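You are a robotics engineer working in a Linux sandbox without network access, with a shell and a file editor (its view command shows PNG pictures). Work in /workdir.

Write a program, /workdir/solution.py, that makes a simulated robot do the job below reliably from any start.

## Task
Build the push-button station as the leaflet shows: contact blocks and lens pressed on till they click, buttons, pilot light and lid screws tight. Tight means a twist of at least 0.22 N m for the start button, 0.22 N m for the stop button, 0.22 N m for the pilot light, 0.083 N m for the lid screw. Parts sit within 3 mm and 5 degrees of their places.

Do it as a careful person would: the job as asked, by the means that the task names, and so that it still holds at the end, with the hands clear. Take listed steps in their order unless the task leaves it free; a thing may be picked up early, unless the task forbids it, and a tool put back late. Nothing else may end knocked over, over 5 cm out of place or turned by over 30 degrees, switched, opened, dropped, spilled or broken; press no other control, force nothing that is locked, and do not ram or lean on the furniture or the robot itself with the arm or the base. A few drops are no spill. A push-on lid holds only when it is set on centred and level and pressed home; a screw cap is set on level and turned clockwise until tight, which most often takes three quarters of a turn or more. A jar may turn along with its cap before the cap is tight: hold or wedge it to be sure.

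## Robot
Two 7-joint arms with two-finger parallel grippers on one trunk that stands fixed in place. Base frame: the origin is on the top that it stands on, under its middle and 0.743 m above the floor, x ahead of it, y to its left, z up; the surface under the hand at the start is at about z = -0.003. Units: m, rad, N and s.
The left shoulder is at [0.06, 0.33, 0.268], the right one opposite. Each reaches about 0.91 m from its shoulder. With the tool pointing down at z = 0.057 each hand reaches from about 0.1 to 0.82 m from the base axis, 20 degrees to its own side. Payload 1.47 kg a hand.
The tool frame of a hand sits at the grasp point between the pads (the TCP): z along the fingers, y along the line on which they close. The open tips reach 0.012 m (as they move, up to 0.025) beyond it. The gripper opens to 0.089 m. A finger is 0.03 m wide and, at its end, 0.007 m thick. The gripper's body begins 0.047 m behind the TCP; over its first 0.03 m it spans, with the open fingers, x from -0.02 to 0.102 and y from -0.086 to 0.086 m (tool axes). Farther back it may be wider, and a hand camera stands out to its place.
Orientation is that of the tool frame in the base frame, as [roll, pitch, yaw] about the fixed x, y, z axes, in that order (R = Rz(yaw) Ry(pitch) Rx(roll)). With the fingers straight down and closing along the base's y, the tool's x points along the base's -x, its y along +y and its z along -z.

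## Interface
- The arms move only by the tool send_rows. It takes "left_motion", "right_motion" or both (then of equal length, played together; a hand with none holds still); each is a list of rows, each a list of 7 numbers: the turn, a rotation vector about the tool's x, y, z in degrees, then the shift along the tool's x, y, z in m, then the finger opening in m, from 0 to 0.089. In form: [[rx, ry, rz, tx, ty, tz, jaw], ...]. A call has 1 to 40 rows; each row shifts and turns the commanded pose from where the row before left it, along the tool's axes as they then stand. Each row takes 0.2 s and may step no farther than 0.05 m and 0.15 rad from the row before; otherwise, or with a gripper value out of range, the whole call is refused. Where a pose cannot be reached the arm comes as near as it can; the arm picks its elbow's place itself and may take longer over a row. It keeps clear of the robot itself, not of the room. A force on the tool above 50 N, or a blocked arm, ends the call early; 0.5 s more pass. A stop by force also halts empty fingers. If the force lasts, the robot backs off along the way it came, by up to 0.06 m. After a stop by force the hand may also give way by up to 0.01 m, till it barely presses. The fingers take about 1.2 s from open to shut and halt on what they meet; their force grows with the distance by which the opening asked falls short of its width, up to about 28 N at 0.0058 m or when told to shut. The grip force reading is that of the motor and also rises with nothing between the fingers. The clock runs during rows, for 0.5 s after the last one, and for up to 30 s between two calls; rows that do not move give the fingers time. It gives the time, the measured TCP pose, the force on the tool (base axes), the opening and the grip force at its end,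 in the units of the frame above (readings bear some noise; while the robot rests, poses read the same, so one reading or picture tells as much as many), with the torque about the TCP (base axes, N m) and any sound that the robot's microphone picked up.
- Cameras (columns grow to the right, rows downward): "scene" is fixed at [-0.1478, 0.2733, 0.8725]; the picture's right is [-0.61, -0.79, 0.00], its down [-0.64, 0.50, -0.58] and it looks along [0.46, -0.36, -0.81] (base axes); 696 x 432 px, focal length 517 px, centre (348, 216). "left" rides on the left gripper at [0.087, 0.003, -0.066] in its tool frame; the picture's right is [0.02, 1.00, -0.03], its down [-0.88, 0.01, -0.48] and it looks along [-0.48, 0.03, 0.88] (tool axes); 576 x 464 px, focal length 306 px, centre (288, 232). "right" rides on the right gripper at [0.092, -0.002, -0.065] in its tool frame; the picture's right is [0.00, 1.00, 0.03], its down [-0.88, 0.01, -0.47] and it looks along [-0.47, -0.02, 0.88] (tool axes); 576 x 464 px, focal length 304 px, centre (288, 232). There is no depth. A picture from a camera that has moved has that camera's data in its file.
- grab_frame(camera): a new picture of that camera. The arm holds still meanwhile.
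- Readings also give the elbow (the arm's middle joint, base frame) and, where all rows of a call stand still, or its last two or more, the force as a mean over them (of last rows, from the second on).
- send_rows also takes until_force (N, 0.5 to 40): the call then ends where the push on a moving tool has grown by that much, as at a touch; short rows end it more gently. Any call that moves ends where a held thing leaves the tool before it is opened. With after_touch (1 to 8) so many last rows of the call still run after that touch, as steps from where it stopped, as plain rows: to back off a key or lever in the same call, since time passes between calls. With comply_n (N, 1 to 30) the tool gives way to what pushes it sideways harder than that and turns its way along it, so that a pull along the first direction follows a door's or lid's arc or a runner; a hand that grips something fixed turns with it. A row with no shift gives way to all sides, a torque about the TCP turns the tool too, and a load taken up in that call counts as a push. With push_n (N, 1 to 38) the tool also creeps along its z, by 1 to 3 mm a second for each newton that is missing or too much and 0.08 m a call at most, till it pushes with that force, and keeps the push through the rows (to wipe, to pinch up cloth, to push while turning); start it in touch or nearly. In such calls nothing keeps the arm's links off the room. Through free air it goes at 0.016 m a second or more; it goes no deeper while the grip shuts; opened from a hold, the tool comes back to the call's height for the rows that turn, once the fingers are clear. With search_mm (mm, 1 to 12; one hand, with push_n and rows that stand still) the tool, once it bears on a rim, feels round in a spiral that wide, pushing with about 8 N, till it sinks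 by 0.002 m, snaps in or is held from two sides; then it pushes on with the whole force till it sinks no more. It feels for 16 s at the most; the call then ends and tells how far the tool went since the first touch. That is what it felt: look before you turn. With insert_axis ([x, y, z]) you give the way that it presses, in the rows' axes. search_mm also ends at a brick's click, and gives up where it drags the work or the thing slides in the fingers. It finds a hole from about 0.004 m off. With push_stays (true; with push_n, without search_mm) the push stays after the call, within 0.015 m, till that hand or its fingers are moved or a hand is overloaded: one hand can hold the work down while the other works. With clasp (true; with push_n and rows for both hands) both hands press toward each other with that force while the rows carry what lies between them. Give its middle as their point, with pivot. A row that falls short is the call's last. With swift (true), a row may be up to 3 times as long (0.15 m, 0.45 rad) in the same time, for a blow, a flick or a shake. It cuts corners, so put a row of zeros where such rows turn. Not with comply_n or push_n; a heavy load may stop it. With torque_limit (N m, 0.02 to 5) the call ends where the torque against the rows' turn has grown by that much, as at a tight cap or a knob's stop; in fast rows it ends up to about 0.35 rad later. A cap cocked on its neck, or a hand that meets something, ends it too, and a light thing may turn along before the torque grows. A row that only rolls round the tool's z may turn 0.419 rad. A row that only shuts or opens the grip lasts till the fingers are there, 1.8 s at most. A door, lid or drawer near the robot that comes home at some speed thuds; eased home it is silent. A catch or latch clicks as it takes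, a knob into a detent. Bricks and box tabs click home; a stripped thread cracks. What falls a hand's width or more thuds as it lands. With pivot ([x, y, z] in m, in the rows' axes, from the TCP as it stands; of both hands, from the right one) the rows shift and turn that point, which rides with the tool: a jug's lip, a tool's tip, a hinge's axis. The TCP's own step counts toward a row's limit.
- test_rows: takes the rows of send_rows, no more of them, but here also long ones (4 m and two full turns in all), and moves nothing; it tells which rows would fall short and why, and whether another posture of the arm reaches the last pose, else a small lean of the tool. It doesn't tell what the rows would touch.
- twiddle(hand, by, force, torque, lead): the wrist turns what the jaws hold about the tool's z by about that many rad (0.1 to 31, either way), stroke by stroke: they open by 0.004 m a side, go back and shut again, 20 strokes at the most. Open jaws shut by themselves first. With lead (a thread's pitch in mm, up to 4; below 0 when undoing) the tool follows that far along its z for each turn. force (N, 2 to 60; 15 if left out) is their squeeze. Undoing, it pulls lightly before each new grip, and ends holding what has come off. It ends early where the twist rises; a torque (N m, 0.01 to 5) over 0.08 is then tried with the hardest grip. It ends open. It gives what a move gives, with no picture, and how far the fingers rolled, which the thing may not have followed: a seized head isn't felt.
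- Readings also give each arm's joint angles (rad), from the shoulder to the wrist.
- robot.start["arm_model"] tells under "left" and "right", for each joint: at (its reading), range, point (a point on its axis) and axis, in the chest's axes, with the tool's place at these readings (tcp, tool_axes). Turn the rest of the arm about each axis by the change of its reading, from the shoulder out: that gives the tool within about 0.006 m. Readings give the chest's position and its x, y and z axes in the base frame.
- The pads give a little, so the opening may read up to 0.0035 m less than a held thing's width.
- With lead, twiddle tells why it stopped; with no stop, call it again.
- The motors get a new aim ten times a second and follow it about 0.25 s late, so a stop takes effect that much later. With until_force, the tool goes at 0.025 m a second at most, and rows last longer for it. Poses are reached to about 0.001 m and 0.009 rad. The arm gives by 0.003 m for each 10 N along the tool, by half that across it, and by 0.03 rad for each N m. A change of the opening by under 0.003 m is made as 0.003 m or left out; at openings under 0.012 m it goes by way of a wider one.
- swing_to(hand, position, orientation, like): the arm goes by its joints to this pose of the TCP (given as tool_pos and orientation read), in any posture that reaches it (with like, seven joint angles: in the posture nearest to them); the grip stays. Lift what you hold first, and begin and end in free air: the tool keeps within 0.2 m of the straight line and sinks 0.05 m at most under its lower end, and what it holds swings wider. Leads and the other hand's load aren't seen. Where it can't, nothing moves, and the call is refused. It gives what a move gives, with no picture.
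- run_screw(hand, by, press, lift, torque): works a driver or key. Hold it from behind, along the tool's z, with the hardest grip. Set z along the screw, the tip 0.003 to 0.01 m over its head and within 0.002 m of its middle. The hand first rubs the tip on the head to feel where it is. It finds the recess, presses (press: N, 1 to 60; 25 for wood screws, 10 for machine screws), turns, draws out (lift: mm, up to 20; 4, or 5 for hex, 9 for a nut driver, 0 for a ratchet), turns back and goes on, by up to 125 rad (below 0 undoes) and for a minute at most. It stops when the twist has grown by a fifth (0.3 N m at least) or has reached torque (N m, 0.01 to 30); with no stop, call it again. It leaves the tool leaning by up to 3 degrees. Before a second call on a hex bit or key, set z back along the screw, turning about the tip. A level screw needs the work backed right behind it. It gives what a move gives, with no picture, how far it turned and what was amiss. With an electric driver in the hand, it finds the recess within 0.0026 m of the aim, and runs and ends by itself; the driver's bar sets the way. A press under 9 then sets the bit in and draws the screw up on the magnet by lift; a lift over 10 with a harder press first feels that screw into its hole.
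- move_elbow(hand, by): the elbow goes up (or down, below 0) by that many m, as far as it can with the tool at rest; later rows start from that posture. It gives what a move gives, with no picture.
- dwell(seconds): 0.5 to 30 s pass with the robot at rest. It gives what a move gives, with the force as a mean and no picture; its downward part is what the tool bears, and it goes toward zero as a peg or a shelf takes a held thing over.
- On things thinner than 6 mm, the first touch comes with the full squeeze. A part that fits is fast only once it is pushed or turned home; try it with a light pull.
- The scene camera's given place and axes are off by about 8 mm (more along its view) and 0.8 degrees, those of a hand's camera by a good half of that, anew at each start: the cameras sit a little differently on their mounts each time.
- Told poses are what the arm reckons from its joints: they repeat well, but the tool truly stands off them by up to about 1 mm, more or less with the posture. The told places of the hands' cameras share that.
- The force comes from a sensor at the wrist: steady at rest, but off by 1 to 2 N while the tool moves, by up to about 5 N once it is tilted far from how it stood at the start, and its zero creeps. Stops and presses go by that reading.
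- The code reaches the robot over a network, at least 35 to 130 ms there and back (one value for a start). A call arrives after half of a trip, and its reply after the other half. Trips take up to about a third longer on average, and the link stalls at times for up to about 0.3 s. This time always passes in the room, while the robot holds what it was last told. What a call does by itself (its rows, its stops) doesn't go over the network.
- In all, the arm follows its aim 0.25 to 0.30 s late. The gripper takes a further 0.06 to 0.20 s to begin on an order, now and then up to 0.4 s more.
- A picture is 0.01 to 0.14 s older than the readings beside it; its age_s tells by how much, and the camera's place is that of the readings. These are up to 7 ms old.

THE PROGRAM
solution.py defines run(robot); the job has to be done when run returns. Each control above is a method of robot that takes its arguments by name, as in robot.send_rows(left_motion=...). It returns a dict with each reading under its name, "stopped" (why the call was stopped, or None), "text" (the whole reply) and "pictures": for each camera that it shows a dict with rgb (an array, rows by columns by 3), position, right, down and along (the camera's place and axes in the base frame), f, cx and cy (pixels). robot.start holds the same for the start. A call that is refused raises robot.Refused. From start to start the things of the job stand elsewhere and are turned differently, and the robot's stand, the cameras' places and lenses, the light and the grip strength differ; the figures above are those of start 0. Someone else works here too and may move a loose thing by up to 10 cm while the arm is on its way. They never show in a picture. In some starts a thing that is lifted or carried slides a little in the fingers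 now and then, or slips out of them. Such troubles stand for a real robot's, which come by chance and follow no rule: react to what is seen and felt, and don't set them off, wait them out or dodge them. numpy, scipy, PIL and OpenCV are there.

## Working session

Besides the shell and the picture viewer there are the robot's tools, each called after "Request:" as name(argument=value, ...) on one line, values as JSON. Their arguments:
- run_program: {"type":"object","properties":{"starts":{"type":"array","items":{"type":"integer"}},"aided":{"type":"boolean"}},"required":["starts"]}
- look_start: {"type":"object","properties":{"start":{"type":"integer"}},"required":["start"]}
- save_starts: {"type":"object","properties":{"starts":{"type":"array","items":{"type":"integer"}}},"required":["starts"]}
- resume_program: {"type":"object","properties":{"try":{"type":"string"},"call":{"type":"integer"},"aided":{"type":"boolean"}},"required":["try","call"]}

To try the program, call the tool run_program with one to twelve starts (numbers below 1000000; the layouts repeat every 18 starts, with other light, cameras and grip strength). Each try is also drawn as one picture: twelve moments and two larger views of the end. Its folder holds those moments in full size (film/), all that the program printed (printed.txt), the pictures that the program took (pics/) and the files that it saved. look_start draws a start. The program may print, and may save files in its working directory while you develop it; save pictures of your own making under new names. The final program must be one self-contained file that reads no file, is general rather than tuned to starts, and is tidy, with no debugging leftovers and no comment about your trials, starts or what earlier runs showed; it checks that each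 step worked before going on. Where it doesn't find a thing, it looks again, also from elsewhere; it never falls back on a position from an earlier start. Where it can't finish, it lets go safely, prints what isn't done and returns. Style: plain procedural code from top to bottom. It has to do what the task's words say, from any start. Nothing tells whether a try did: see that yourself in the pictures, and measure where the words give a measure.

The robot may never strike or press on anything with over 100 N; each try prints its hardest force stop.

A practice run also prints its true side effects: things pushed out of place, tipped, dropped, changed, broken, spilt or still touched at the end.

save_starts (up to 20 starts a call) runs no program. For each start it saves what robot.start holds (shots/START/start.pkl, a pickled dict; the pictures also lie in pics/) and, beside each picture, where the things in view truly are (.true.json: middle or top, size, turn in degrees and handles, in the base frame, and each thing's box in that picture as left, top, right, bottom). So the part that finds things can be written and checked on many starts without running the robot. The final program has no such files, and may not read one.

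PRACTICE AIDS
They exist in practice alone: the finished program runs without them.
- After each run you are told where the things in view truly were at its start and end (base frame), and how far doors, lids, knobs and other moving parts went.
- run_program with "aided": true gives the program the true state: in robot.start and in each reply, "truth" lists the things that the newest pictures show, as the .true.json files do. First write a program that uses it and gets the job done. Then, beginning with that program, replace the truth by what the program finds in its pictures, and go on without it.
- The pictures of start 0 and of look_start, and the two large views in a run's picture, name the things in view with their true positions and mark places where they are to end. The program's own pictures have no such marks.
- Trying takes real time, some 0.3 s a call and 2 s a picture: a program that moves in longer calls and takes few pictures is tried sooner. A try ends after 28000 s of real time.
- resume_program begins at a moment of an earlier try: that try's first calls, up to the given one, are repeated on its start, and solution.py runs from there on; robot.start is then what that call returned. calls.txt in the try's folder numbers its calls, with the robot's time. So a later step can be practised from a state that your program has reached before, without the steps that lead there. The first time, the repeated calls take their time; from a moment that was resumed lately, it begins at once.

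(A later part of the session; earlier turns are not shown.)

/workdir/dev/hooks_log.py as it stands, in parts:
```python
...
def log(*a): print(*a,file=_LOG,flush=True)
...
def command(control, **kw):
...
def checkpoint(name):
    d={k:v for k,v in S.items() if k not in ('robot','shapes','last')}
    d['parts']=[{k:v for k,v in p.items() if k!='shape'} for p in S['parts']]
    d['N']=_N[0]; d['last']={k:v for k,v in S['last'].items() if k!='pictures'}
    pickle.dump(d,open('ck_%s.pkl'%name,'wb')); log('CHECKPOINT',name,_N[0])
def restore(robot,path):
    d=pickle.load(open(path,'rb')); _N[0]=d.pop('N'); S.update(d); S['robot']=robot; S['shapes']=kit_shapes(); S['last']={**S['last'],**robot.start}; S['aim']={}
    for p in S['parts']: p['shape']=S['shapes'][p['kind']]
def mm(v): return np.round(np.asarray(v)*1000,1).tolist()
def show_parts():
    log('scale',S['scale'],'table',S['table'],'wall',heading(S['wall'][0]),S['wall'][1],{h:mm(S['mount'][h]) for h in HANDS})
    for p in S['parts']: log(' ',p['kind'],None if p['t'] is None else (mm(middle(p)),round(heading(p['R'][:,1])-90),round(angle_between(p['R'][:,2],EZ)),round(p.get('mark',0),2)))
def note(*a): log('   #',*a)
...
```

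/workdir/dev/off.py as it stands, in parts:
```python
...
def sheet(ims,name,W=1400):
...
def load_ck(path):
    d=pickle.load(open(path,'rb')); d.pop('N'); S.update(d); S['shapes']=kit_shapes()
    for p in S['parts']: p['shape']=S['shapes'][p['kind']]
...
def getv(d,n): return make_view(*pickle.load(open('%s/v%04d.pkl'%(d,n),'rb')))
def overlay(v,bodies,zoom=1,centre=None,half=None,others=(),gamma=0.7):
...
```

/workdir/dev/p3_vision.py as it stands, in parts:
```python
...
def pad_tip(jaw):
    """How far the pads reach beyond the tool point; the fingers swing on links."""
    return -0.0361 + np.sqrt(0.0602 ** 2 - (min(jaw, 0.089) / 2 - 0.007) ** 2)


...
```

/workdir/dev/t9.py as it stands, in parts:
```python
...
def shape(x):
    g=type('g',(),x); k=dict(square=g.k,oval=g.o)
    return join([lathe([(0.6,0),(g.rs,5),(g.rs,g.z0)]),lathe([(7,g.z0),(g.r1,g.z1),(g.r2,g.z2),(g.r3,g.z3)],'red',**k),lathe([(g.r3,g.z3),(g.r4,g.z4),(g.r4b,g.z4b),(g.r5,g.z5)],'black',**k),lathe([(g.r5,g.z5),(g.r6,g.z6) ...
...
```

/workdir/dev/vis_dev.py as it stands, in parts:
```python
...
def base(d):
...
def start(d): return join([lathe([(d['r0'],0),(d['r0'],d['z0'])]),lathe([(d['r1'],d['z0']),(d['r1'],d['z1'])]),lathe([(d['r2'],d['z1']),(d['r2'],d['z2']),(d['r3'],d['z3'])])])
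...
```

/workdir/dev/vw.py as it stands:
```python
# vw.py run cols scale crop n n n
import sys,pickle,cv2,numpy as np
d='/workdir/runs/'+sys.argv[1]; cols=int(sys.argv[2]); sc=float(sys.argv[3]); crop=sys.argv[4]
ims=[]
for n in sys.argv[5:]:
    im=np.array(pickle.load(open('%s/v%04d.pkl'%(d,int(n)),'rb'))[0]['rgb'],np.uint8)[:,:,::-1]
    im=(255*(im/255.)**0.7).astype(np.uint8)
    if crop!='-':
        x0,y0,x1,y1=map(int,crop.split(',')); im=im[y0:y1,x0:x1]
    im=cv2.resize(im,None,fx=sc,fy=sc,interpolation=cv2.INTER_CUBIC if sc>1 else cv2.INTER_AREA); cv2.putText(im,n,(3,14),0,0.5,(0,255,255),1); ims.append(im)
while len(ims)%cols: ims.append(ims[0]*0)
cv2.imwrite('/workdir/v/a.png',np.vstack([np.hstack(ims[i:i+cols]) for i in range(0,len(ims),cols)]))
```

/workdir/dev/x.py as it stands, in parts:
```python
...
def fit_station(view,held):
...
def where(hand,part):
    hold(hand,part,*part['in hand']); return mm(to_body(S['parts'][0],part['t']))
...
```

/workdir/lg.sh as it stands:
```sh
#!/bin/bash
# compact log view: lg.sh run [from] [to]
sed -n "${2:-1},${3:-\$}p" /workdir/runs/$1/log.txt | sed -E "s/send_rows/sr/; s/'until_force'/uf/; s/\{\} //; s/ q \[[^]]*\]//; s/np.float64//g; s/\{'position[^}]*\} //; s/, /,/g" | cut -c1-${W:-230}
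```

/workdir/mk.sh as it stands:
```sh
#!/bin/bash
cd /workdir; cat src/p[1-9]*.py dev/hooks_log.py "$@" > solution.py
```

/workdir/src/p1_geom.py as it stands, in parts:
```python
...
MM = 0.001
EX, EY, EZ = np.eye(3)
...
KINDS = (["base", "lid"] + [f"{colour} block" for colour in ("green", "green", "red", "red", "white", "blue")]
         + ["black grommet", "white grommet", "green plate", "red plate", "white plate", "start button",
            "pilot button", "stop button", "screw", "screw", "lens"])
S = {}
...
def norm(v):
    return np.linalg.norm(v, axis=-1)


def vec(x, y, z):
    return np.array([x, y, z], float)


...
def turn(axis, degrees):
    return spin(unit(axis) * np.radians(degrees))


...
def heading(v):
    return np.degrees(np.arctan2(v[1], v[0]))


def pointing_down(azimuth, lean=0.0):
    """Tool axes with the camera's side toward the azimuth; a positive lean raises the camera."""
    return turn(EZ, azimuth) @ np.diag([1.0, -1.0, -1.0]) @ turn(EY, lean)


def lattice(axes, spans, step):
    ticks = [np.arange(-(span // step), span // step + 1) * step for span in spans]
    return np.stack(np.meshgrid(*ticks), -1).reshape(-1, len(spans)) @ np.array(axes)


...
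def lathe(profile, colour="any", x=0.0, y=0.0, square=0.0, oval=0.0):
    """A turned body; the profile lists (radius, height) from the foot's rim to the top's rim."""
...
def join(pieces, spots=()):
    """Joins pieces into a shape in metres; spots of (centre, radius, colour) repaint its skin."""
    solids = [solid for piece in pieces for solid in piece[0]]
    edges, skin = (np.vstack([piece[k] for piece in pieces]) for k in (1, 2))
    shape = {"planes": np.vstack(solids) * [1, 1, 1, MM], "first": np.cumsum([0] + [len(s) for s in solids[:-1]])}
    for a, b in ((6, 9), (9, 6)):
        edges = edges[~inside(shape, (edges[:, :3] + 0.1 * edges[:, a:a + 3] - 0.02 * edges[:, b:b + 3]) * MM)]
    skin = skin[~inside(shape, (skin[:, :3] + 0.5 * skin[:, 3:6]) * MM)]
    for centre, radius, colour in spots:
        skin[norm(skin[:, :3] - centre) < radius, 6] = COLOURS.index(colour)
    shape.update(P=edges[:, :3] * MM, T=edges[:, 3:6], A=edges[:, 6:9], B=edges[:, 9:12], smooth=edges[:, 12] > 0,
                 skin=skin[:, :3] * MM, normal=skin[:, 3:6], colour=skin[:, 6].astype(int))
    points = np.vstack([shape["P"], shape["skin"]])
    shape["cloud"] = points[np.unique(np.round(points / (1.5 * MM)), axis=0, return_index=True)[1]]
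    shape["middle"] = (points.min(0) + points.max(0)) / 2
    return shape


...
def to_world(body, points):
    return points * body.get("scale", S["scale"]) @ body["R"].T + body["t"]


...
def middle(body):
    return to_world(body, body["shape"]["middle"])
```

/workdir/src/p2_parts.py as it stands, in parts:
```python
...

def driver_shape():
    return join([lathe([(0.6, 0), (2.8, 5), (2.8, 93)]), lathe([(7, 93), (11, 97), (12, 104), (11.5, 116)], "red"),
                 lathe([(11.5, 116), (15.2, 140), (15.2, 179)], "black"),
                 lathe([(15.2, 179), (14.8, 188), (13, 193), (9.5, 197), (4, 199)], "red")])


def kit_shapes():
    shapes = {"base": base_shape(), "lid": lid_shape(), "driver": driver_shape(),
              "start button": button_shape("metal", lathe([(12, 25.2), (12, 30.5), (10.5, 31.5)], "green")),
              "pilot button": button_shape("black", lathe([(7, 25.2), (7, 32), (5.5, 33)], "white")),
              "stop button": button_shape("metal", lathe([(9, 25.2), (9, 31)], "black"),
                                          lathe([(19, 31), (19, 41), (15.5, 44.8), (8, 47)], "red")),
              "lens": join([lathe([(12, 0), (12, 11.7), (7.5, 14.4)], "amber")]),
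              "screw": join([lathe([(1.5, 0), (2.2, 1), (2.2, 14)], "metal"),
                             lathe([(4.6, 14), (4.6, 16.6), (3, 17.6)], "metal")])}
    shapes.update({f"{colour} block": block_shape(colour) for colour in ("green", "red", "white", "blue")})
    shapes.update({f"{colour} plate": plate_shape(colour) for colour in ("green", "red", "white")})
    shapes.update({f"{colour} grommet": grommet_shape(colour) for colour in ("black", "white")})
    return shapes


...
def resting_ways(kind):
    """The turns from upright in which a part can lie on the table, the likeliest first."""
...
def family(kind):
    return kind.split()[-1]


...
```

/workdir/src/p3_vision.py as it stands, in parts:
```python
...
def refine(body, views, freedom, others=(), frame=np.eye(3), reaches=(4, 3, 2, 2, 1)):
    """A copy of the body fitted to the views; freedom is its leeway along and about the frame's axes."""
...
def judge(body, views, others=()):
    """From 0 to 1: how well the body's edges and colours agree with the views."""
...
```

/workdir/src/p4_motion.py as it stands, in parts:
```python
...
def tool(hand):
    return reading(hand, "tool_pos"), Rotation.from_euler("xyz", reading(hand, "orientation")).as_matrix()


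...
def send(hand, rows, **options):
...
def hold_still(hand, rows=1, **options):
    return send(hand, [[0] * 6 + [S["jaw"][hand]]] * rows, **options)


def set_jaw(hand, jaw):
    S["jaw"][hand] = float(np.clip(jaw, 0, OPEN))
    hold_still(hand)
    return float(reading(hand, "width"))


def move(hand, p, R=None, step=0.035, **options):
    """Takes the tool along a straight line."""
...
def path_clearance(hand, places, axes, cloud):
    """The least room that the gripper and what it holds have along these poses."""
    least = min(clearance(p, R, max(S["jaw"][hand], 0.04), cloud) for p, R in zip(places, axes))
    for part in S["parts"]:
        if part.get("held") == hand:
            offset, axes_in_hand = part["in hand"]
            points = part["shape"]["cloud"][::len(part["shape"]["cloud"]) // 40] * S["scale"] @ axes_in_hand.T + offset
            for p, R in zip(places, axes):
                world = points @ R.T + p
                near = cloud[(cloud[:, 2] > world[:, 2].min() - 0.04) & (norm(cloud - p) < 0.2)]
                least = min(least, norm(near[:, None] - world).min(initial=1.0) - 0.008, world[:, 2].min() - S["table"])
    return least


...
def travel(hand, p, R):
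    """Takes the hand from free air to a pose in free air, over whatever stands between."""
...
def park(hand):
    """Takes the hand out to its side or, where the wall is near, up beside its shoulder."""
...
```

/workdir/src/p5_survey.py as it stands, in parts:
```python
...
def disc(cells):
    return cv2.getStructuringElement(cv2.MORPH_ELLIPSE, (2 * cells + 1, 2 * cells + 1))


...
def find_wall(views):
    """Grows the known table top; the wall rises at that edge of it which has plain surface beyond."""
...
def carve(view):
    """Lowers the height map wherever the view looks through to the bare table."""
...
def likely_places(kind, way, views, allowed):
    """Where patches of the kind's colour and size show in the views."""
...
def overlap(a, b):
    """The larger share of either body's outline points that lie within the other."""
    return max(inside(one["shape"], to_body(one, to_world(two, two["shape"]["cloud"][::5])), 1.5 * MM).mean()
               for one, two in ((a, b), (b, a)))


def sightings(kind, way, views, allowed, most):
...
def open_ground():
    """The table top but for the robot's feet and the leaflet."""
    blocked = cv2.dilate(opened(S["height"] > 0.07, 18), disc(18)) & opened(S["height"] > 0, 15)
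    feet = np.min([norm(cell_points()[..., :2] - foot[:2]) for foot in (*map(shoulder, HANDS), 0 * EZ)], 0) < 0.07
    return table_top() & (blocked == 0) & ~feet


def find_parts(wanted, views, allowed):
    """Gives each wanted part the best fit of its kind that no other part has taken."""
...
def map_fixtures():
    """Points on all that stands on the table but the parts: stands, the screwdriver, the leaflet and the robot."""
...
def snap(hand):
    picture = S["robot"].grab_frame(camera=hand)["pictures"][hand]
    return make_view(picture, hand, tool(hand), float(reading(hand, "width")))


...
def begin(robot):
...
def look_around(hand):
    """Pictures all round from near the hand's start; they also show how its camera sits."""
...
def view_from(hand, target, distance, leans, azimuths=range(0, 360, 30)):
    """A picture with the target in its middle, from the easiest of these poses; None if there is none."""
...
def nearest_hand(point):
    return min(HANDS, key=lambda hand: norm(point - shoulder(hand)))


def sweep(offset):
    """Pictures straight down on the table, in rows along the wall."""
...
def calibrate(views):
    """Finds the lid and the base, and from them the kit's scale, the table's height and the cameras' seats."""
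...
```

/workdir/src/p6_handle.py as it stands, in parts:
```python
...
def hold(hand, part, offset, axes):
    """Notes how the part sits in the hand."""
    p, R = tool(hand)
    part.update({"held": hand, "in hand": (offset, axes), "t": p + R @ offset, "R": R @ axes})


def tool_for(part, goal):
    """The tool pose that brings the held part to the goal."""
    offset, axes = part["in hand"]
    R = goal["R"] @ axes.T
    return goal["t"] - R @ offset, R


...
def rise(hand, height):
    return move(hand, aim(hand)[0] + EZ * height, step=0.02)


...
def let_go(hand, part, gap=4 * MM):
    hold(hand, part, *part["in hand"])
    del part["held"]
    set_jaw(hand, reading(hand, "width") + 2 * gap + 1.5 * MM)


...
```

View /workdir/v/a.png

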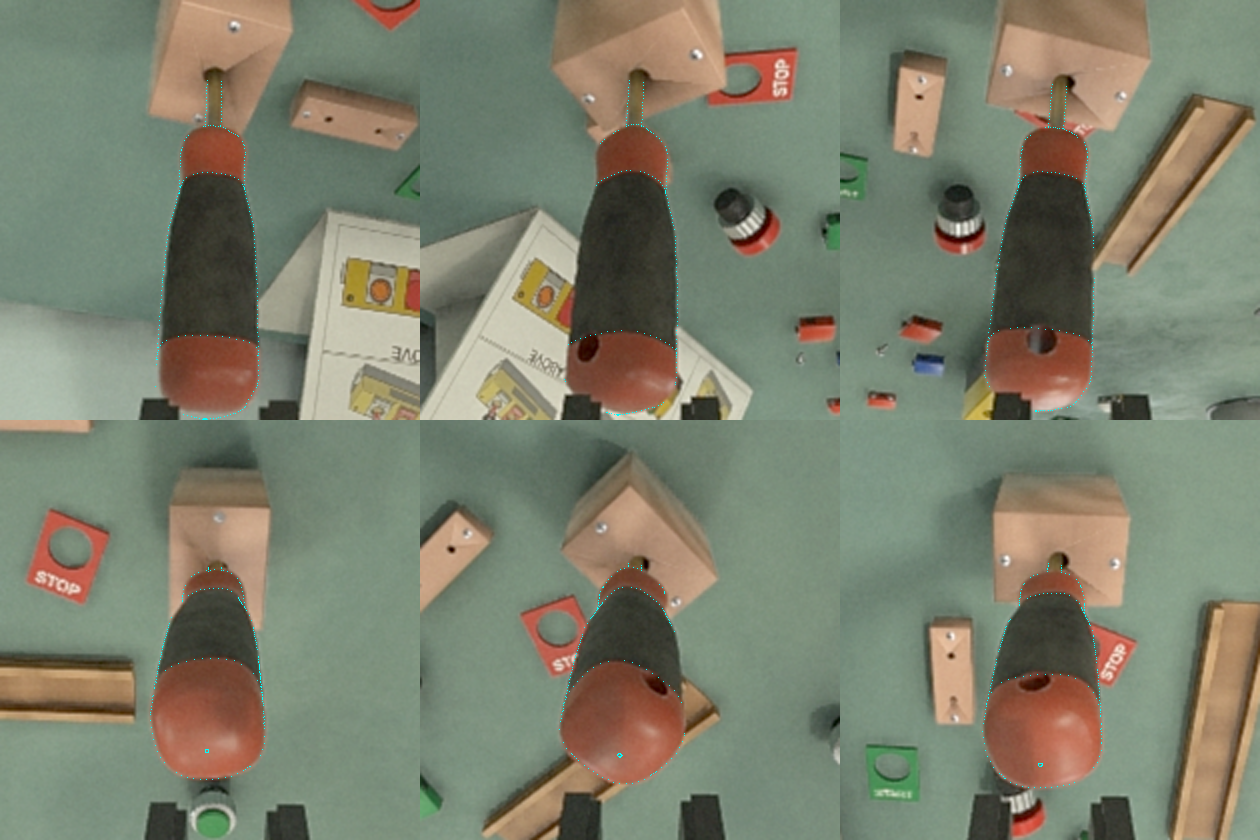

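```bash
cd /workdir && export OMP_NUM_THREADS=1 OPENBLAS_NUM_THREADS=1; python - <<'E'
p='src/p2_parts.py'; s=open(p).read()
old=s[s.index('def driver_shape'):s.index('def kit_shapes')]
s=s.replace(old,'''def driver_shape():
    handle = [([(7, 95.5), (12.2, 102), (12.4, 106), (12, 121)], "red"),
              ([(12, 121), (15.2, 138), (15.9, 156), (15.9, 181)], "black"),
              ([(15.9, 181), (15.6, 190), (12.4, 195), (7, 197.5), (0.5, 199)], "red")]
    return join([lathe([(0.6, 0), (2.95, 5), (2.95, 95.5)])] + [lathe(*piece, square=0.04, oval=0.03) for piece in handle])


''')
open(p,'w').write(s)
p='src/p4_motion.py'; s=open(p).read()
s=s.replace('''            points = part["shape"]["cloud"][::len(part["shape"]["cloud"]) // 40] * S["scale"] @ axes_in_hand.T + offset
''','''            points = to_world({**part, "t": offset, "R": axes_in_hand}, part["shape"]["outline"])
''')
open(p,'w').write(s)
p='src/p1_geom.py'; s=open(p).read()
s=s.replace('''    shape["middle"] =''','''    shape["outline"] = np.vstack([points[::len(points) // 30], points[(points @ lattice(np.eye(3), [1] * 3, 1).T).argmax(0)]])
    shape["middle"] =''')
open(p,'w').write(s)
E
cat > dev/e9.py <<'E'
def run(robot):
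    restore(robot,'/workdir/runs/030_start0/ck_sd.pkl'); hand='right'; base=S['parts'][0]
    d=dict(kind='driver',shape=S['shapes']['driver'],scale=1.0,t=vec(402.8,-556.2,5.4)*MM,R=turn(EY,2)@turn(EZ,6.5)); S['parts'].append(d)
    F=S['fixtures']; S['fixtures']=F[(norm(F[:,:2]-d['t'][:2])>0.09)|(F[:,2]<0.072)]
    R=base['R']@pointing_down(180,-25); tip=to_world(base,vec(-86,0,32)*MM); p=tip-R[:,2]*pad_tip(0.057)
    assert travel('left',p-0.06*R[:,2],R); set_jaw('left',0.075); fit_station(snap('left'),None)
    R=base['R']@pointing_down(180,-25); tip=to_world(base,vec(-86,0,32)*MM); p=tip-R[:,2]*pad_tip(0.057)
    move('left',p,R,step=0.01,until_force=8); set_jaw('left',0)
    S['working']=hand
    R=d['R']@pointing_down(0); p=to_world(d,vec(0,0,0.160))
    assert travel(hand,p+0.08*EZ,R); set_jaw(hand,0.046); snap(hand)
    move(hand,p-0.07*R[:,2],R); move(hand,p,R,step=0.01,until_force=6); set_jaw(hand,0); snap(hand)
    p1,R1=tool(hand); hold(hand,d,(d['t']-p1)@R1,R1.T@d['R'])
    move(hand,p-0.09*R[:,2],R,step=0.015); snap(hand)
    g=dict(t=to_world(base,vec(90,19,85)*MM),R=turn(EZ,0))
    note(mm(d['in hand'][0]))
    assert travel(hand,*tool_for(d,g)); v=snap(hand); fit_station(v,d)
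    checkpoint('driver')
E
./mk.sh dev/x.py dev/e9.py; tail -3 runs/030_start0/calls.txt
```

```text
233 322.1 s swing_to
234 323.1 s send_rows
235 323.2 s grab_frame
```

Request:
resume_program(try="030_start0", call=235)

```text
start 0: the program ran to its end; ended at 350 s after 18 calls; force stops 0; side effects: st lid is still touched; st driver is still touched; picture: runs/031_start0/film.png
truly, at the start (base frame, m): button box base middle [0.339, -0.104, 0.024], turned -98.0 degrees; cable grommet middle [0.334, 0.081, 0.006], turned -97.0 degrees; blanking grommet middle [0.457, -0.252, 0.006], turned -76.0 degrees; button box lid middle [0.373, 0.236, 0.015], turned -158.0 degrees; green legend plate middle [0.515, -0.371, -0.001], turned 177.0 degrees; red legend plate middle [0.384, -0.471, -0.001], turned -113.0 degrees; white legend plate middle [0.262, -0.249, -0.001], turned -119.0 degrees; green contact block middle [0.375, -0.3, 0.003], turned 163.0 degrees; green contact block middle [0.223, 0.121, 0.003], turned 79.0 degrees; red contact block middle [0.477, 0.1, 0.003], turned 89.0 degrees; red contact block middle [0.445, -0.141, 0.003], turned 160.0 degrees; white contact block middle [0.186, 0.012, 0.003], turned 127.0 degrees; blue contact block middle [0.429, -0.046, 0.003], turned -178.0 degrees; start button middle [0.209, -0.556, 0.013], turned -30.0 degrees; stop button middle [0.431, -0.365, 0.014], turned -80.0 degrees; pilot light middle [0.159, -0.406, 0.013], turned 155.0 degrees
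truly, at the end (base frame, m): button box base middle [0.338, -0.105, 0.024], turned -98.0 degrees; cable grommet middle [0.343, -0.008, 0.012], turned -98.0 degrees; blanking grommet middle [0.316, -0.199, 0.012], turned 82.0 degrees; button box lid middle [0.338, -0.105, 0.039], turned -98.0 degrees; green legend plate middle [0.515, -0.371, -0.001], turned 177.0 degrees; red legend plate middle [0.384, -0.471, -0.001], turned -113.0 degrees; white legend plate middle [0.328, -0.155, 0.056], turned -98.0 degrees; green contact block middle [0.375, -0.3, 0.003], turned 163.0 degrees; green contact block middle [0.223, 0.121, 0.003], turned 79.0 degrees; red contact block middle [0.445, -0.141, 0.003], turned 160.0 degrees; white contact block middle [0.186, 0.012, 0.003], turned 127.0 degrees; blue contact block middle [0.429, -0.046, 0.003], turned -178.0 degrees; start button middle [0.209, -0.556, 0.013], turned -30.0 degrees; stop button middle [0.431, -0.365, 0.014], turned -80.0 degrees; pilot light middle [0.339, 0.101, 0.013], turned -82.0 degrees; amber lens middle [0.181, 0.155, 0.004], turned 25.0 degrees
```

```bash
cd /workdir && ./lg.sh 031_start0; python dev/vw.py 031_start0 3 0.75 - $(ls runs/031_start0/v*.pkl | sed -E 's/.*v0*([0-9]+).pkl/\1/')
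```

```text
236 325.4/16 swing_to r 0 [118.2,-664.5,348.0] F [-0.3,0.2,-0.1] T [-0.03,-0.03,0.0] w 0.0149 g 0.1
237 328.5/18 swing_to l 0 [353.1,10.9,101.2] F [0.2,-0.1,0.1] T [0.01,0.03,-0.01] w 0.0524 g 0.1
238 329.9/18 sr l 1 [353.2,11.1,101.2] F [0.4,-0.1,0.2] T [0.02,0.05,-0.02] w 0.0752 g 0.0
239 snap left 19
   # station [1.2,2.0,-0.3] [-0.01  0.   -0.14] 0.7930598614583523
240 332.9/20 sr l 6 {uf: 8} [351.3,-12.0,46.4] F [0.5,-0.1,0.0] T [0.01,0.06,-0.03] w 0.0752 g 0.0
241 334.9/23 sr l 1 [350.6,-11.7,46.3] F [0.2,0.0,0.1] T [-0.01,0.04,-0.01] w 0.0568 g 27.2
242 337.3/27 swing_to r 0 [407.5,-556.5,245.1] F [0.1,0.3,-0.5] T [-0.06,0.03,0.01] w 0.0149 g 0.1
243 339.4/30 sr r 1 [408.4,-555.7,245.2] F [0.3,0.3,-0.4] T [-0.05,0.06,0.0] w 0.0456 g 0.1
244 snap right 30
245 340.2/32 sr r 1 [410.7,-556.4,235.4] F [0.6,0.4,0.0] T [-0.08,0.07,0.0] w 0.0456 g 0.0
246 343.6/37 sr r 8 {uf: 6} [408.3,-556.0,164.8] F [0.2,0.6,-0.4] T [-0.09,0.04,0.0] w 0.0456 g 0.0
247 345.0/39 sr r 1 [408.3,-556.0,165.0] F [0.0,0.5,-0.3] T [-0.06,0.02,0.01] w 0.0288 g 28.1
248 snap right 40
249 347.0/44 sr r 7 [411.5,-555.9,254.9] F [0.1,0.7,-0.9] T [-0.11,0.02,0.0] w 0.0288 g 27.9
250 snap right 44
   # [-0.2,0.1,159.7]
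251 349.3/49 swing_to r 0 [344.5,-191.8,247.5] F [0.0,0.6,-1.2] T [-0.09,0.01,0.01] w 0.0288 g 27.9
252 350.1/50 sr r 1 [344.4,-192.3,240.0] F [0.3,0.7,-1.3] T [-0.1,0.05,0.0] w 0.0288 g 28.0
253 snap right 51
   # station [-1.0,-3.0,0.0] [-0.   -0.    0.17] 0.6737423730707535
CHECKPOINT driver 253
```

View /workdir/v/a.png

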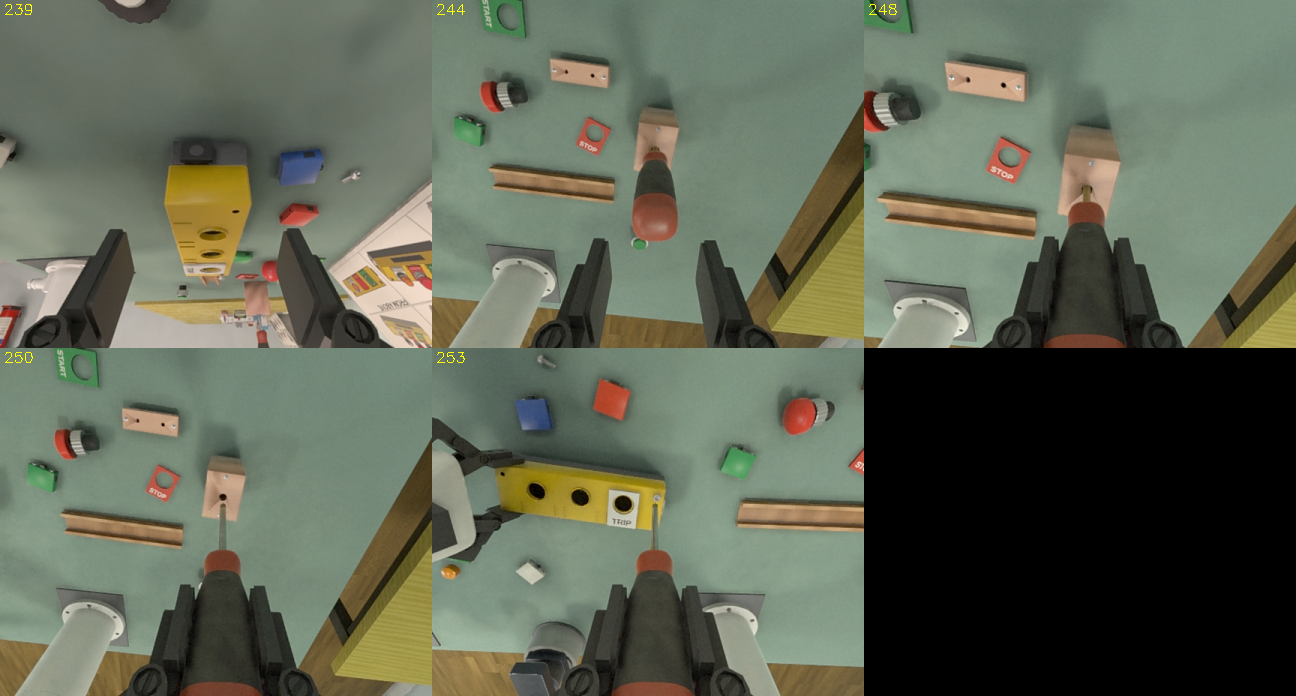

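```bash
cd /workdir && export OMP_NUM_THREADS=1 OPENBLAS_NUM_THREADS=1; cat > dev/t10.py <<'E'
exec(open('/workdir/dev/off.py').read())
load_ck('runs/031_start0/ck_driver.pkl'); d=S['parts'][-1]; ims=[]
for n in (248,250,253):
    v=getv('runs/031_start0',n); o,A=d['in hand']; b={**d,'t':v['p']+v['R']@o,'R':v['R']@A}
    f=refine(b,[v],(1.5*MM,1.5*MM,1.5*MM,0.02,0.05,0.005),frame=v['R'],reaches=(6,4,3,2,2,1))
    print(mm((f['t']-v['p'])@v['R']),(v['R'].T@f['R'])[:,2].round(3),judge(f,[v]))
    ims+=[overlay(v,[f],4,f['t'],50),overlay(v,[f],1,middle(f),200)]
sheet(ims[::2]+ims[1::2],'a',1200)
E
python dev/t10.py
```

```text
[0.7, 0.7, 159.5] [-0.005 -0.006 -1.   ] 0.5622311965385316
[0.3, 1.3, 159.2] [-0.    -0.009 -1.   ] 0.8295142752059007
[0.4, 1.0, 159.1] [ 0.    -0.008 -1.   ] 0.7702640634603264
```

View /workdir/v/a.png

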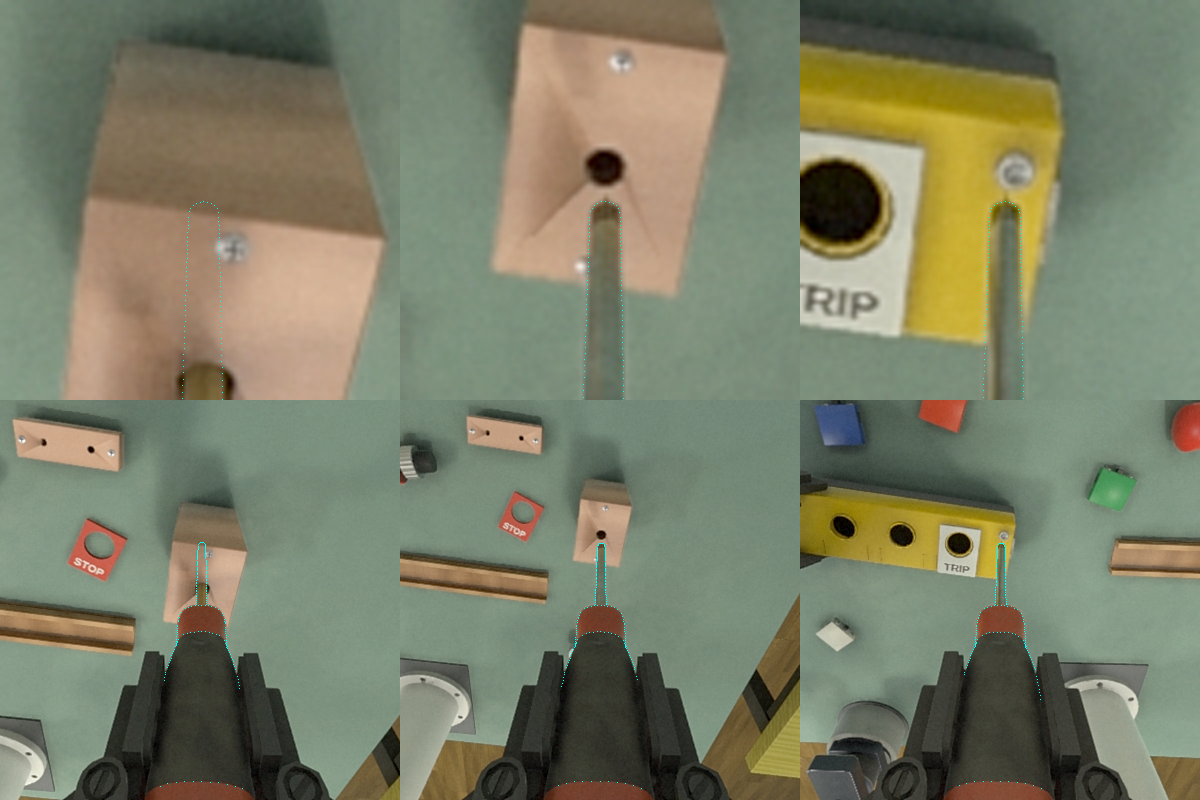

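```bash
cd /workdir && cat > dev/e9.py <<'E'
def run(robot):
    restore(robot,'/workdir/runs/031_start0/ck_driver.pkl'); hand='right'; base=S['parts'][0]; d=S['parts'][-1]
    home=dict(t=vec(402.8,-556.2,5.4)*MM,R=turn(EY,2)@turn(EZ,6.5))
    def look():
        v=snap(hand); p,R=tool(hand); hold(hand,d,*d['in hand'])
        f=refine(d,[v],(1.5*MM,1.5*MM,1.5*MM,0.02,0.05,0.005),frame=R,reaches=(6,4,3,2,2,1)); hold(hand,d,(f['t']-p)@R,R.T@f['R']); note(mm(d['in hand'][0]),judge(f,[v])); return v
    fit_station(look(),d)
    move(hand,*tool_for(d,dict(t=to_world(base,vec(90,19,71)*MM),R=np.eye(3))),step=0.01,until_force=4); look()
    for k in range(3):
        r=command('run_screw',hand=hand,by=40,press=10,lift=4,torque=0.11); note(where(hand,d)); fit_station(look(),d)
        if r['stopped'] or 'twist' in r['text']: break
    rise(hand,0.03); fit_station(look(),d); snap('left')
    p,R=tool_for(d,home)
    travel(hand,p-0.085*R[:,2],R); look(); p,R=tool_for(d,home)
    move(hand,p-0.075*R[:,2],R); move(hand,p+0.003*R[:,2],R,step=0.005,until_force=5); snap(hand)
    let_go(hand,d); rise(hand,0.08); snap(hand)
    set_jaw('left',0.075); p,R=tool('left'); move('left',p-0.07*R[:,2])
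    view_from(hand,to_world(base,vec(90,19,58)*MM),0.12,(-35,-25))
E
./mk.sh dev/x.py dev/e9.py
```

```text
(no output)
```

Request:
resume_program(try="031_start0", call=253)

```text
start 0: the program ran to its end; ended at 485 s after 24 calls; force stops 0; side effects: none; picture: runs/032_start0/film.png
truly, at the start (base frame, m): button box base middle [0.339, -0.104, 0.024], turned -98.0 degrees; cable grommet middle [0.334, 0.081, 0.006], turned -97.0 degrees; blanking grommet middle [0.457, -0.252, 0.006], turned -76.0 degrees; button box lid middle [0.373, 0.236, 0.015], turned -158.0 degrees; green legend plate middle [0.515, -0.371, -0.001], turned 177.0 degrees; red legend plate middle [0.384, -0.471, -0.001], turned -113.0 degrees; white legend plate middle [0.262, -0.249, -0.001], turned -119.0 degrees; green contact block middle [0.375, -0.3, 0.003], turned 163.0 degrees; green contact block middle [0.223, 0.121, 0.003], turned 79.0 degrees; red contact block middle [0.477, 0.1, 0.003], turned 89.0 degrees; red contact block middle [0.445, -0.141, 0.003], turned 160.0 degrees; white contact block middle [0.186, 0.012, 0.003], turned 127.0 degrees; blue contact block middle [0.429, -0.046, 0.003], turned -178.0 degrees; start button middle [0.209, -0.556, 0.013], turned -30.0 degrees; stop button middle [0.431, -0.365, 0.014], turned -80.0 degrees; pilot light middle [0.159, -0.406, 0.013], turned 155.0 degrees
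truly, at the end (base frame, m): button box base middle [0.339, -0.105, 0.024], turned -98.0 degrees; cable grommet middle [0.343, -0.008, 0.012], turned -98.0 degrees; button box lid middle [0.338, -0.105, 0.039], turned -98.0 degrees; green legend plate middle [0.515, -0.371, -0.001], turned 177.0 degrees; red legend plate middle [0.384, -0.471, -0.001], turned -113.0 degrees; white legend plate middle [0.328, -0.155, 0.056], turned -98.0 degrees; green contact block middle [0.375, -0.3, 0.003], turned 163.0 degrees; green contact block middle [0.223, 0.121, 0.003], turned 79.0 degrees; red contact block middle [0.445, -0.141, 0.003], turned 160.0 degrees; white contact block middle [0.186, 0.012, 0.003], turned 127.0 degrees; blue contact block middle [0.429, -0.046, 0.003], turned -178.0 degrees; start button middle [0.209, -0.556, 0.013], turned -30.0 degrees; stop button middle [0.431, -0.365, 0.014], turned -80.0 degrees; pilot light middle [0.339, 0.101, 0.013], turned -82.0 degrees; amber lens middle [0.181, 0.155, 0.004], turned 25.0 degrees; lid screw middle [0.48, -0.07, 0.001], turned -171.0 degrees
```

```bash
cd /workdir && W=600 ./lg.sh 032_start0; python dev/vw.py 032_start0 4 0.6 - $(ls runs/032_start0/v*.pkl | sed -E 's/.*v0*([0-9]+).pkl/\1/' | tail -8)
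```

```text
254 snap right 38
   # [0.4,0.8,158.9] 0.7252120259728073
   # station [0.3,0.1,0.2] [-0.   -0.   -0.12] 0.6910595206931794
255 351.7/41 sr r 2 {uf: 4} [343.2,-195.6,225.7] F [-0.1,0.3,-0.9] T [-0.04,-0.01,0.0] w 0.0288 g 27.6
256 snap right 42
   # [0.5,1.2,159.0] 0.73029353106545
257 425.5/183 run_screw r 0 {'by': 40,'press': 10,'lift': 4,'torque': 0.11} [339.6,-196.5,223.2] F [0.0,0.5,-1.0] T [-0.07,-0.01,0.0] w 0.0284 g 27.9 turned: 5.253
   # [92.5,12.4,68.5]
258 snap right 184
   # [-0.9,0.8,159.7] 0.626370449704697
   # station [0.0,0.1,-0.1] [-0.01  0.    0.07] 0.6745192309178507
259 464.4/271 run_screw r 0 {'by': 40,'press': 10,'lift': 4,'torque': 0.11} [342.9,-197.1,216.3] F [0.2,0.8,0.3] T [-0.11,0.04,-0.01] w 0.0284 g 28.3 turned: 13.107 stopped: the twist has grown
   # [93.8,17.8,60.6]
260 snap right 271
   # [-2.8,0.8,159.5] 0.6518544386970084
   # station [-0.6,-0.4,0.0] [-0.    0.    0.03] 0.6467836343760027
261 465.5/273 sr r 2 [342.8,-196.7,246.3] F [0.3,0.6,-1.1] T [-0.1,0.05,0.0] w 0.0284 g 28.5
262 snap right 274
   # [-3.5,1.1,159.3] 0.6556321609248658
   # station [-0.3,-0.2,-0.0] [-0.    0.   -0.09] 0.6398628522483579
263 snap left 274
264 469.8/283 swing_to r 0 [407.5,-557.8,249.7] F [0.3,0.9,-1.0] T [-0.14,0.05,0.0] w 0.0284 g 28.2
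265 snap right 283
   # [-2.8,0.2,158.2] 0.6495114132722892
266 470.7/285 sr r 1 [410.5,-557.0,238.3] F [-0.1,0.7,-0.9] T [-0.1,0.0,0.01] w 0.0284 g 28.0
267 474.8/293 sr r 16 {uf: 5} [408.6,-556.1,162.0] F [-0.4,0.9,0.3] T [-0.09,0.14,0.01] w 0.0284 g 27.3 stopped in row 16 (right hand): TOUCH
268 snap right 294
269 476.5/296 sr r 1 [408.6,-556.2,161.9] F [0.3,0.7,0.1] T [-0.12,0.05,0.01] w 0.0372 g 0.2
270 478.1/299 sr r 5 [408.3,-556.6,242.2] F [0.6,0.4,-0.5] T [-0.06,0.09,0.01] w 0.0372 g 0.0
271 snap right 299
272 479.3/300 sr l 1 [351.0,-11.6,46.5] F [0.3,-0.1,0.1] T [0.03,0.03,-0.03] w 0.0752 g 0.2
273 480.7/301 sr l 3 [354.8,18.0,110.5] F [0.5,-0.4,0.1] T [0.07,0.05,-0.04] w 0.0752 g 0.0
274 481.6/301 sr r 1 [408.3,-556.2,247.3] F [0.2,0.5,-0.3] T [-0.08,0.04,0.01] w 0.0372 g 0.1
275 483.6/302 swing_to r 0 [340.7,-202.8,247.8] F [0.2,0.5,-0.4] T [-0.07,0.06,0.02] w 0.0372 g 0.0
276 485.0/303 sr r 4 [340.5,-202.7,107.8] F [0.4,0.7,-0.1] T [-0.09,0.07,0.04] w 0.0372 g 0.2
277 snap right 303
```

View /workdir/v/a.png

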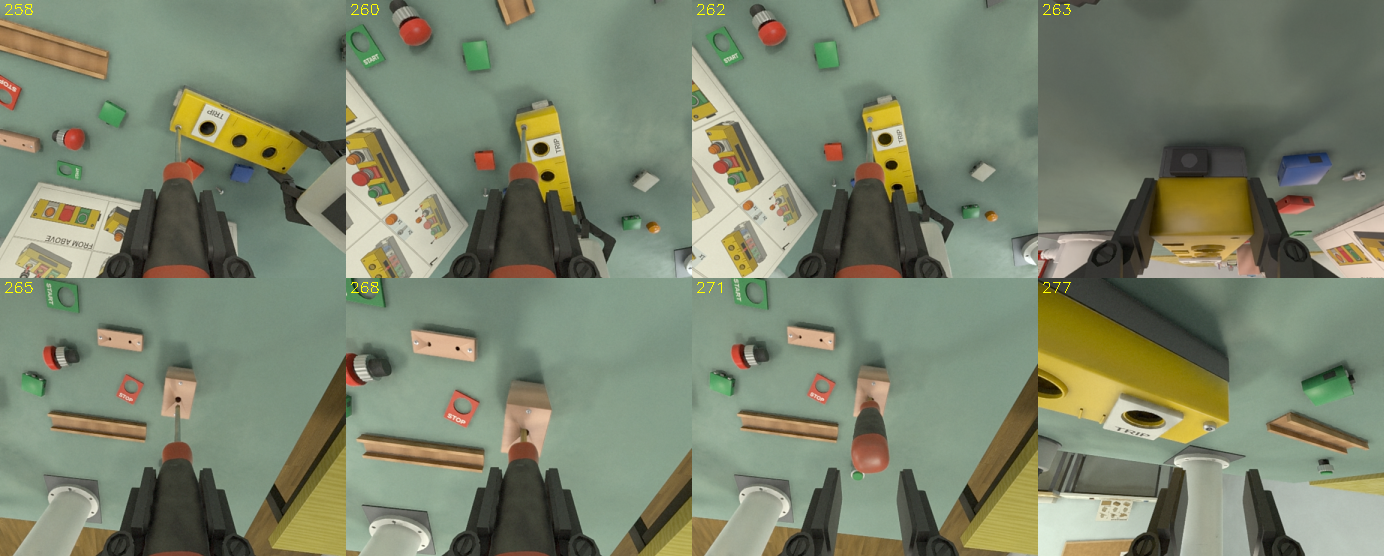

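```bash
cd /workdir
cat > dev/e9.py <<'E'
def run(robot):
    restore(robot,'/workdir/runs/031_start0/ck_driver.pkl'); hand='right'; base=S['parts'][0]; d=S['parts'][-1]
    note({k:v for k,v in robot.start.items() if k not in ('pictures','arm_model') and not k.startswith(('left','right'))})
    hold_still(hand,4); hold_still(hand,5,push_n=14)
    for k in range(22):
        r=send(hand,[[0,0,3,0,0,0,0]]+[[0]*7]*3)
        note(3*k+3,round(heading(tool(hand)[1][:,0]),1))
        if r.get('heard') or abs(r['right_wrist_torque'][2])>0.6: break
    snap(hand)
E
./mk.sh dev/x.py dev/e9.py
```

```text
(no output)
```

Request:
resume_program(try="032_start0", call=259)

```text
start 0: the program ran to its end; ended at 498 s after 25 calls; force stops 0; side effects: st lid is still touched; st driver is still touched; picture: runs/033_start0/film.png
truly, at the start (base frame, m): button box base middle [0.339, -0.104, 0.024], turned -98.0 degrees; cable grommet middle [0.334, 0.081, 0.006], turned -97.0 degrees; blanking grommet middle [0.457, -0.252, 0.006], turned -76.0 degrees; button box lid middle [0.373, 0.236, 0.015], turned -158.0 degrees; green legend plate middle [0.515, -0.371, -0.001], turned 177.0 degrees; red legend plate middle [0.384, -0.471, -0.001], turned -113.0 degrees; white legend plate middle [0.262, -0.249, -0.001], turned -119.0 degrees; green contact block middle [0.375, -0.3, 0.003], turned 163.0 degrees; green contact block middle [0.223, 0.121, 0.003], turned 79.0 degrees; red contact block middle [0.477, 0.1, 0.003], turned 89.0 degrees; red contact block middle [0.445, -0.141, 0.003], turned 160.0 degrees; white contact block middle [0.186, 0.012, 0.003], turned 127.0 degrees; blue contact block middle [0.429, -0.046, 0.003], turned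 -178.0 degrees; start button middle [0.209, -0.556, 0.013], turned -30.0 degrees; stop button middle [0.431, -0.365, 0.014], turned -80.0 degrees; pilot light middle [0.159, -0.406, 0.013], turned 155.0 degrees
truly, at the end (base frame, m): button box base middle [0.339, -0.105, 0.024], turned -98.0 degrees; cable grommet middle [0.343, -0.008, 0.012], turned -98.0 degrees; blanking grommet middle [0.316, -0.199, 0.012], turned 82.0 degrees; button box lid middle [0.339, -0.105, 0.039], turned -98.0 degrees; green legend plate middle [0.515, -0.371, -0.001], turned 177.0 degrees; red legend plate middle [0.384, -0.471, -0.001], turned -113.0 degrees; white legend plate middle [0.329, -0.155, 0.056], turned -98.0 degrees; green contact block middle [0.375, -0.3, 0.003], turned 163.0 degrees; green contact block middle [0.223, 0.121, 0.003], turned 79.0 degrees; red contact block middle [0.445, -0.141, 0.003], turned 160.0 degrees; white contact block middle [0.186, 0.012, 0.003], turned 127.0 degrees; blue contact block middle [0.429, -0.046, 0.003], turned -178.0 degrees; stop button middle [0.431, -0.365, 0.014], turned -80.0 degrees; pilot light middle [0.339, 0.101, 0.013], turned -82.0 degrees; amber lens middle [0.181, 0.155, 0.004], turned 25.0 degrees; lid screw middle [0.48, -0.07, 0.001], turned -171.0 degrees
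```

```bash
cd /workdir && head -1 runs/033_start0/log.txt | sed -E 's/left_tool.*chest axes//' | cut -c1-600; W=200 ./lg.sh 033_start0 2 | sed -E 's/ w 0.*g [0-9.]+//; s/^[0-9]+ [0-9.]+\///' | paste - - | cut -c1-150
```

```text
   # {'stopped': 'the twist has grown', 'text': 'clock: 464.4\n': [[1.0, 0.0, 0.0], [0.0, 1.0, 0.0], [0.0, 0.0, 1.0]], 'turned': 13.107}
203 sr r 4 [342.9,-197.0,216.6] F [-0.1,0.7,0.1] T [-0.11,-0.01,-0.01]	206 sr r 5 {'push_n': 14} [344.5,-196.1,216.3] F [-2.7,0.0,13.6] T [-0.25,0.45,
208 sr r 4 [345.2,-196.5,216.3] F [-2.0,0.5,13.2] T [-0.16,0.42,0.03]	   # 3 -116.0
211 sr r 4 [345.0,-196.7,216.3] F [-2.3,0.3,13.5] T [-0.17,0.41,0.05]	   # 6 -118.9
213 sr r 4 [344.1,-196.6,216.0] F [-2.0,0.5,12.9] T [-0.11,0.38,0.14]	   # 9 -122.0
215 sr r 4 [343.8,-196.0,216.1] F [-2.4,0.7,13.1] T [-0.1,0.4,0.18]	   # 12 -124.9
218 sr r 4 [344.1,-196.6,216.2] F [-1.9,1.2,12.7] T [-0.11,0.37,0.18]	   # 15 -127.6
220 sr r 4 [344.1,-196.2,216.2] F [-1.6,0.9,12.5] T [-0.12,0.34,0.19]	   # 18 -130.8
223 sr r 4 [343.5,-195.6,216.2] F [-1.8,1.3,13.1] T [-0.14,0.39,0.23]	   # 21 -133.6
226 sr r 4 [344.1,-196.4,216.2] F [-1.7,0.6,12.7] T [0.0,0.36,0.24]	   # 24 -136.6
228 sr r 4 [343.9,-196.0,216.2] F [-1.8,1.0,13.0] T [-0.03,0.34,0.24]	   # 27 -139.8
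231 sr r 4 [344.5,-195.8,216.3] F [-1.6,0.9,13.6] T [-0.06,0.37,0.27]	   # 30 -142.8
234 sr r 4 [345.2,-196.4,216.1] F [-2.1,1.4,13.6] T [-0.02,0.39,0.26]	   # 33 -145.5
236 sr r 4 [344.6,-196.0,216.3] F [-1.7,1.6,12.9] T [0.02,0.39,0.29]	   # 36 -148.7
239 sr r 4 [345.0,-196.0,216.3] F [-1.5,1.8,12.6] T [0.15,0.44,0.29]	   # 39 -151.4
242 sr r 4 [345.3,-195.9,216.2] F [-1.9,1.5,13.1] T [0.06,0.33,0.31]	   # 42 -154.5
245 sr r 4 [345.1,-195.6,216.2] F [-1.7,1.9,12.7] T [-0.05,0.32,0.36]	   # 45 -157.5
249 sr r 4 [343.7,-195.8,216.2] F [-1.6,1.9,12.3] T [0.04,0.31,0.33]	   # 48 -160.5
252 sr r 4 [345.0,-195.8,216.2] F [-1.1,1.7,13.2] T [0.05,0.33,0.36]	   # 51 -163.3
255 sr r 4 [344.8,-195.9,216.2] F [-1.2,2.0,13.2] T [0.04,0.31,0.37]	   # 54 -166.5
259 sr r 4 [345.0,-195.8,216.2] F [-1.5,1.5,12.3] T [0.14,0.27,0.25]	   # 57 -169.5
262 sr r 4 [344.6,-195.1,216.2] F [-0.9,1.5,13.2] T [0.06,0.29,0.41]	   # 60 -172.3
265 sr r 4 [344.3,-196.2,216.1] F [-0.7,1.1,13.0] T [0.02,0.32,0.4]	   # 63 -175.2
269 sr r 4 [345.1,-195.6,216.3] F [-1.1,1.4,13.1] T [0.08,0.33,0.4]	   # 66 -178.4
278 snap right 269	
```

```bash
cd /workdir
cat > dev/e3.py <<'E'

def run(robot):
    begin(robot)
    pickle.dump(robot.start,open('start.pkl','wb'))
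    t=time.process_time()
    views = look_around("left") + look_around("right")
    find_wall(views)
    park("right")
    S["parts"] = [{"kind": kind, "shape": S["shapes"][kind], "t": None} for kind in KINDS]
    known=False
    for offset in (0, 0.08):
        views += sweep(offset)
        find_wall(views)
        for view in views: carve(view)
        known = known or calibrate(views)
        if known:
            find_parts(S["parts"], views, open_ground()); map_fixtures(); break
    log('cpu',time.process_time()-t)
    show_parts(); checkpoint('survey')
    for place in likely_places('driver',np.eye(3),views,cv2.dilate(np.uint8(S['aloft']),disc(5))*open_ground())[:1]:
        note('driver',mm(place))
        for first in (0,120,240): view_from(nearest_hand(place),vec(*place[:2],0.15),0.22,(-28,-14,0),range(first,first+120,20))
    fits=sorted(sightings('screw',resting_ways('screw')[0],views,open_ground(),20),key=lambda f:-f['mark'])
    taken=[p for p in S['parts'] if p['t'] is not None and p['kind']!='screw']; n=0
    for f in fits:
        if n<4 and all(overlap(f,p)<0.2 for p in taken):
            taken.append(f); n+=1; note('screw',mm(middle(f)),round(f['mark'],2)); view_from(nearest_hand(f['t']),middle(f),0.16,(0,14,28))
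    for p in S['parts']:
        if p['kind']!='screw' and (p['t'] is None or p['mark']<0.36 and family(p['kind']) in ('plate','lens')):
            for place in ([middle(p)] if p['t'] is not None else [middle(f) for f in sorted(sightings(p['kind'],resting_ways(p['kind'])[0],views,open_ground(),8),key=lambda f:-f['mark']) if all(overlap(f,q)<0.3 for q in taken)][:1]):
                note(p['kind'],mm(place))
                for first in (0,120,240): view_from(nearest_hand(place),place,0.18,(0,14,28),range(first,first+120,20))
    checkpoint('end')
E
./mk.sh dev/e3.py
```

```text
(no output)
```

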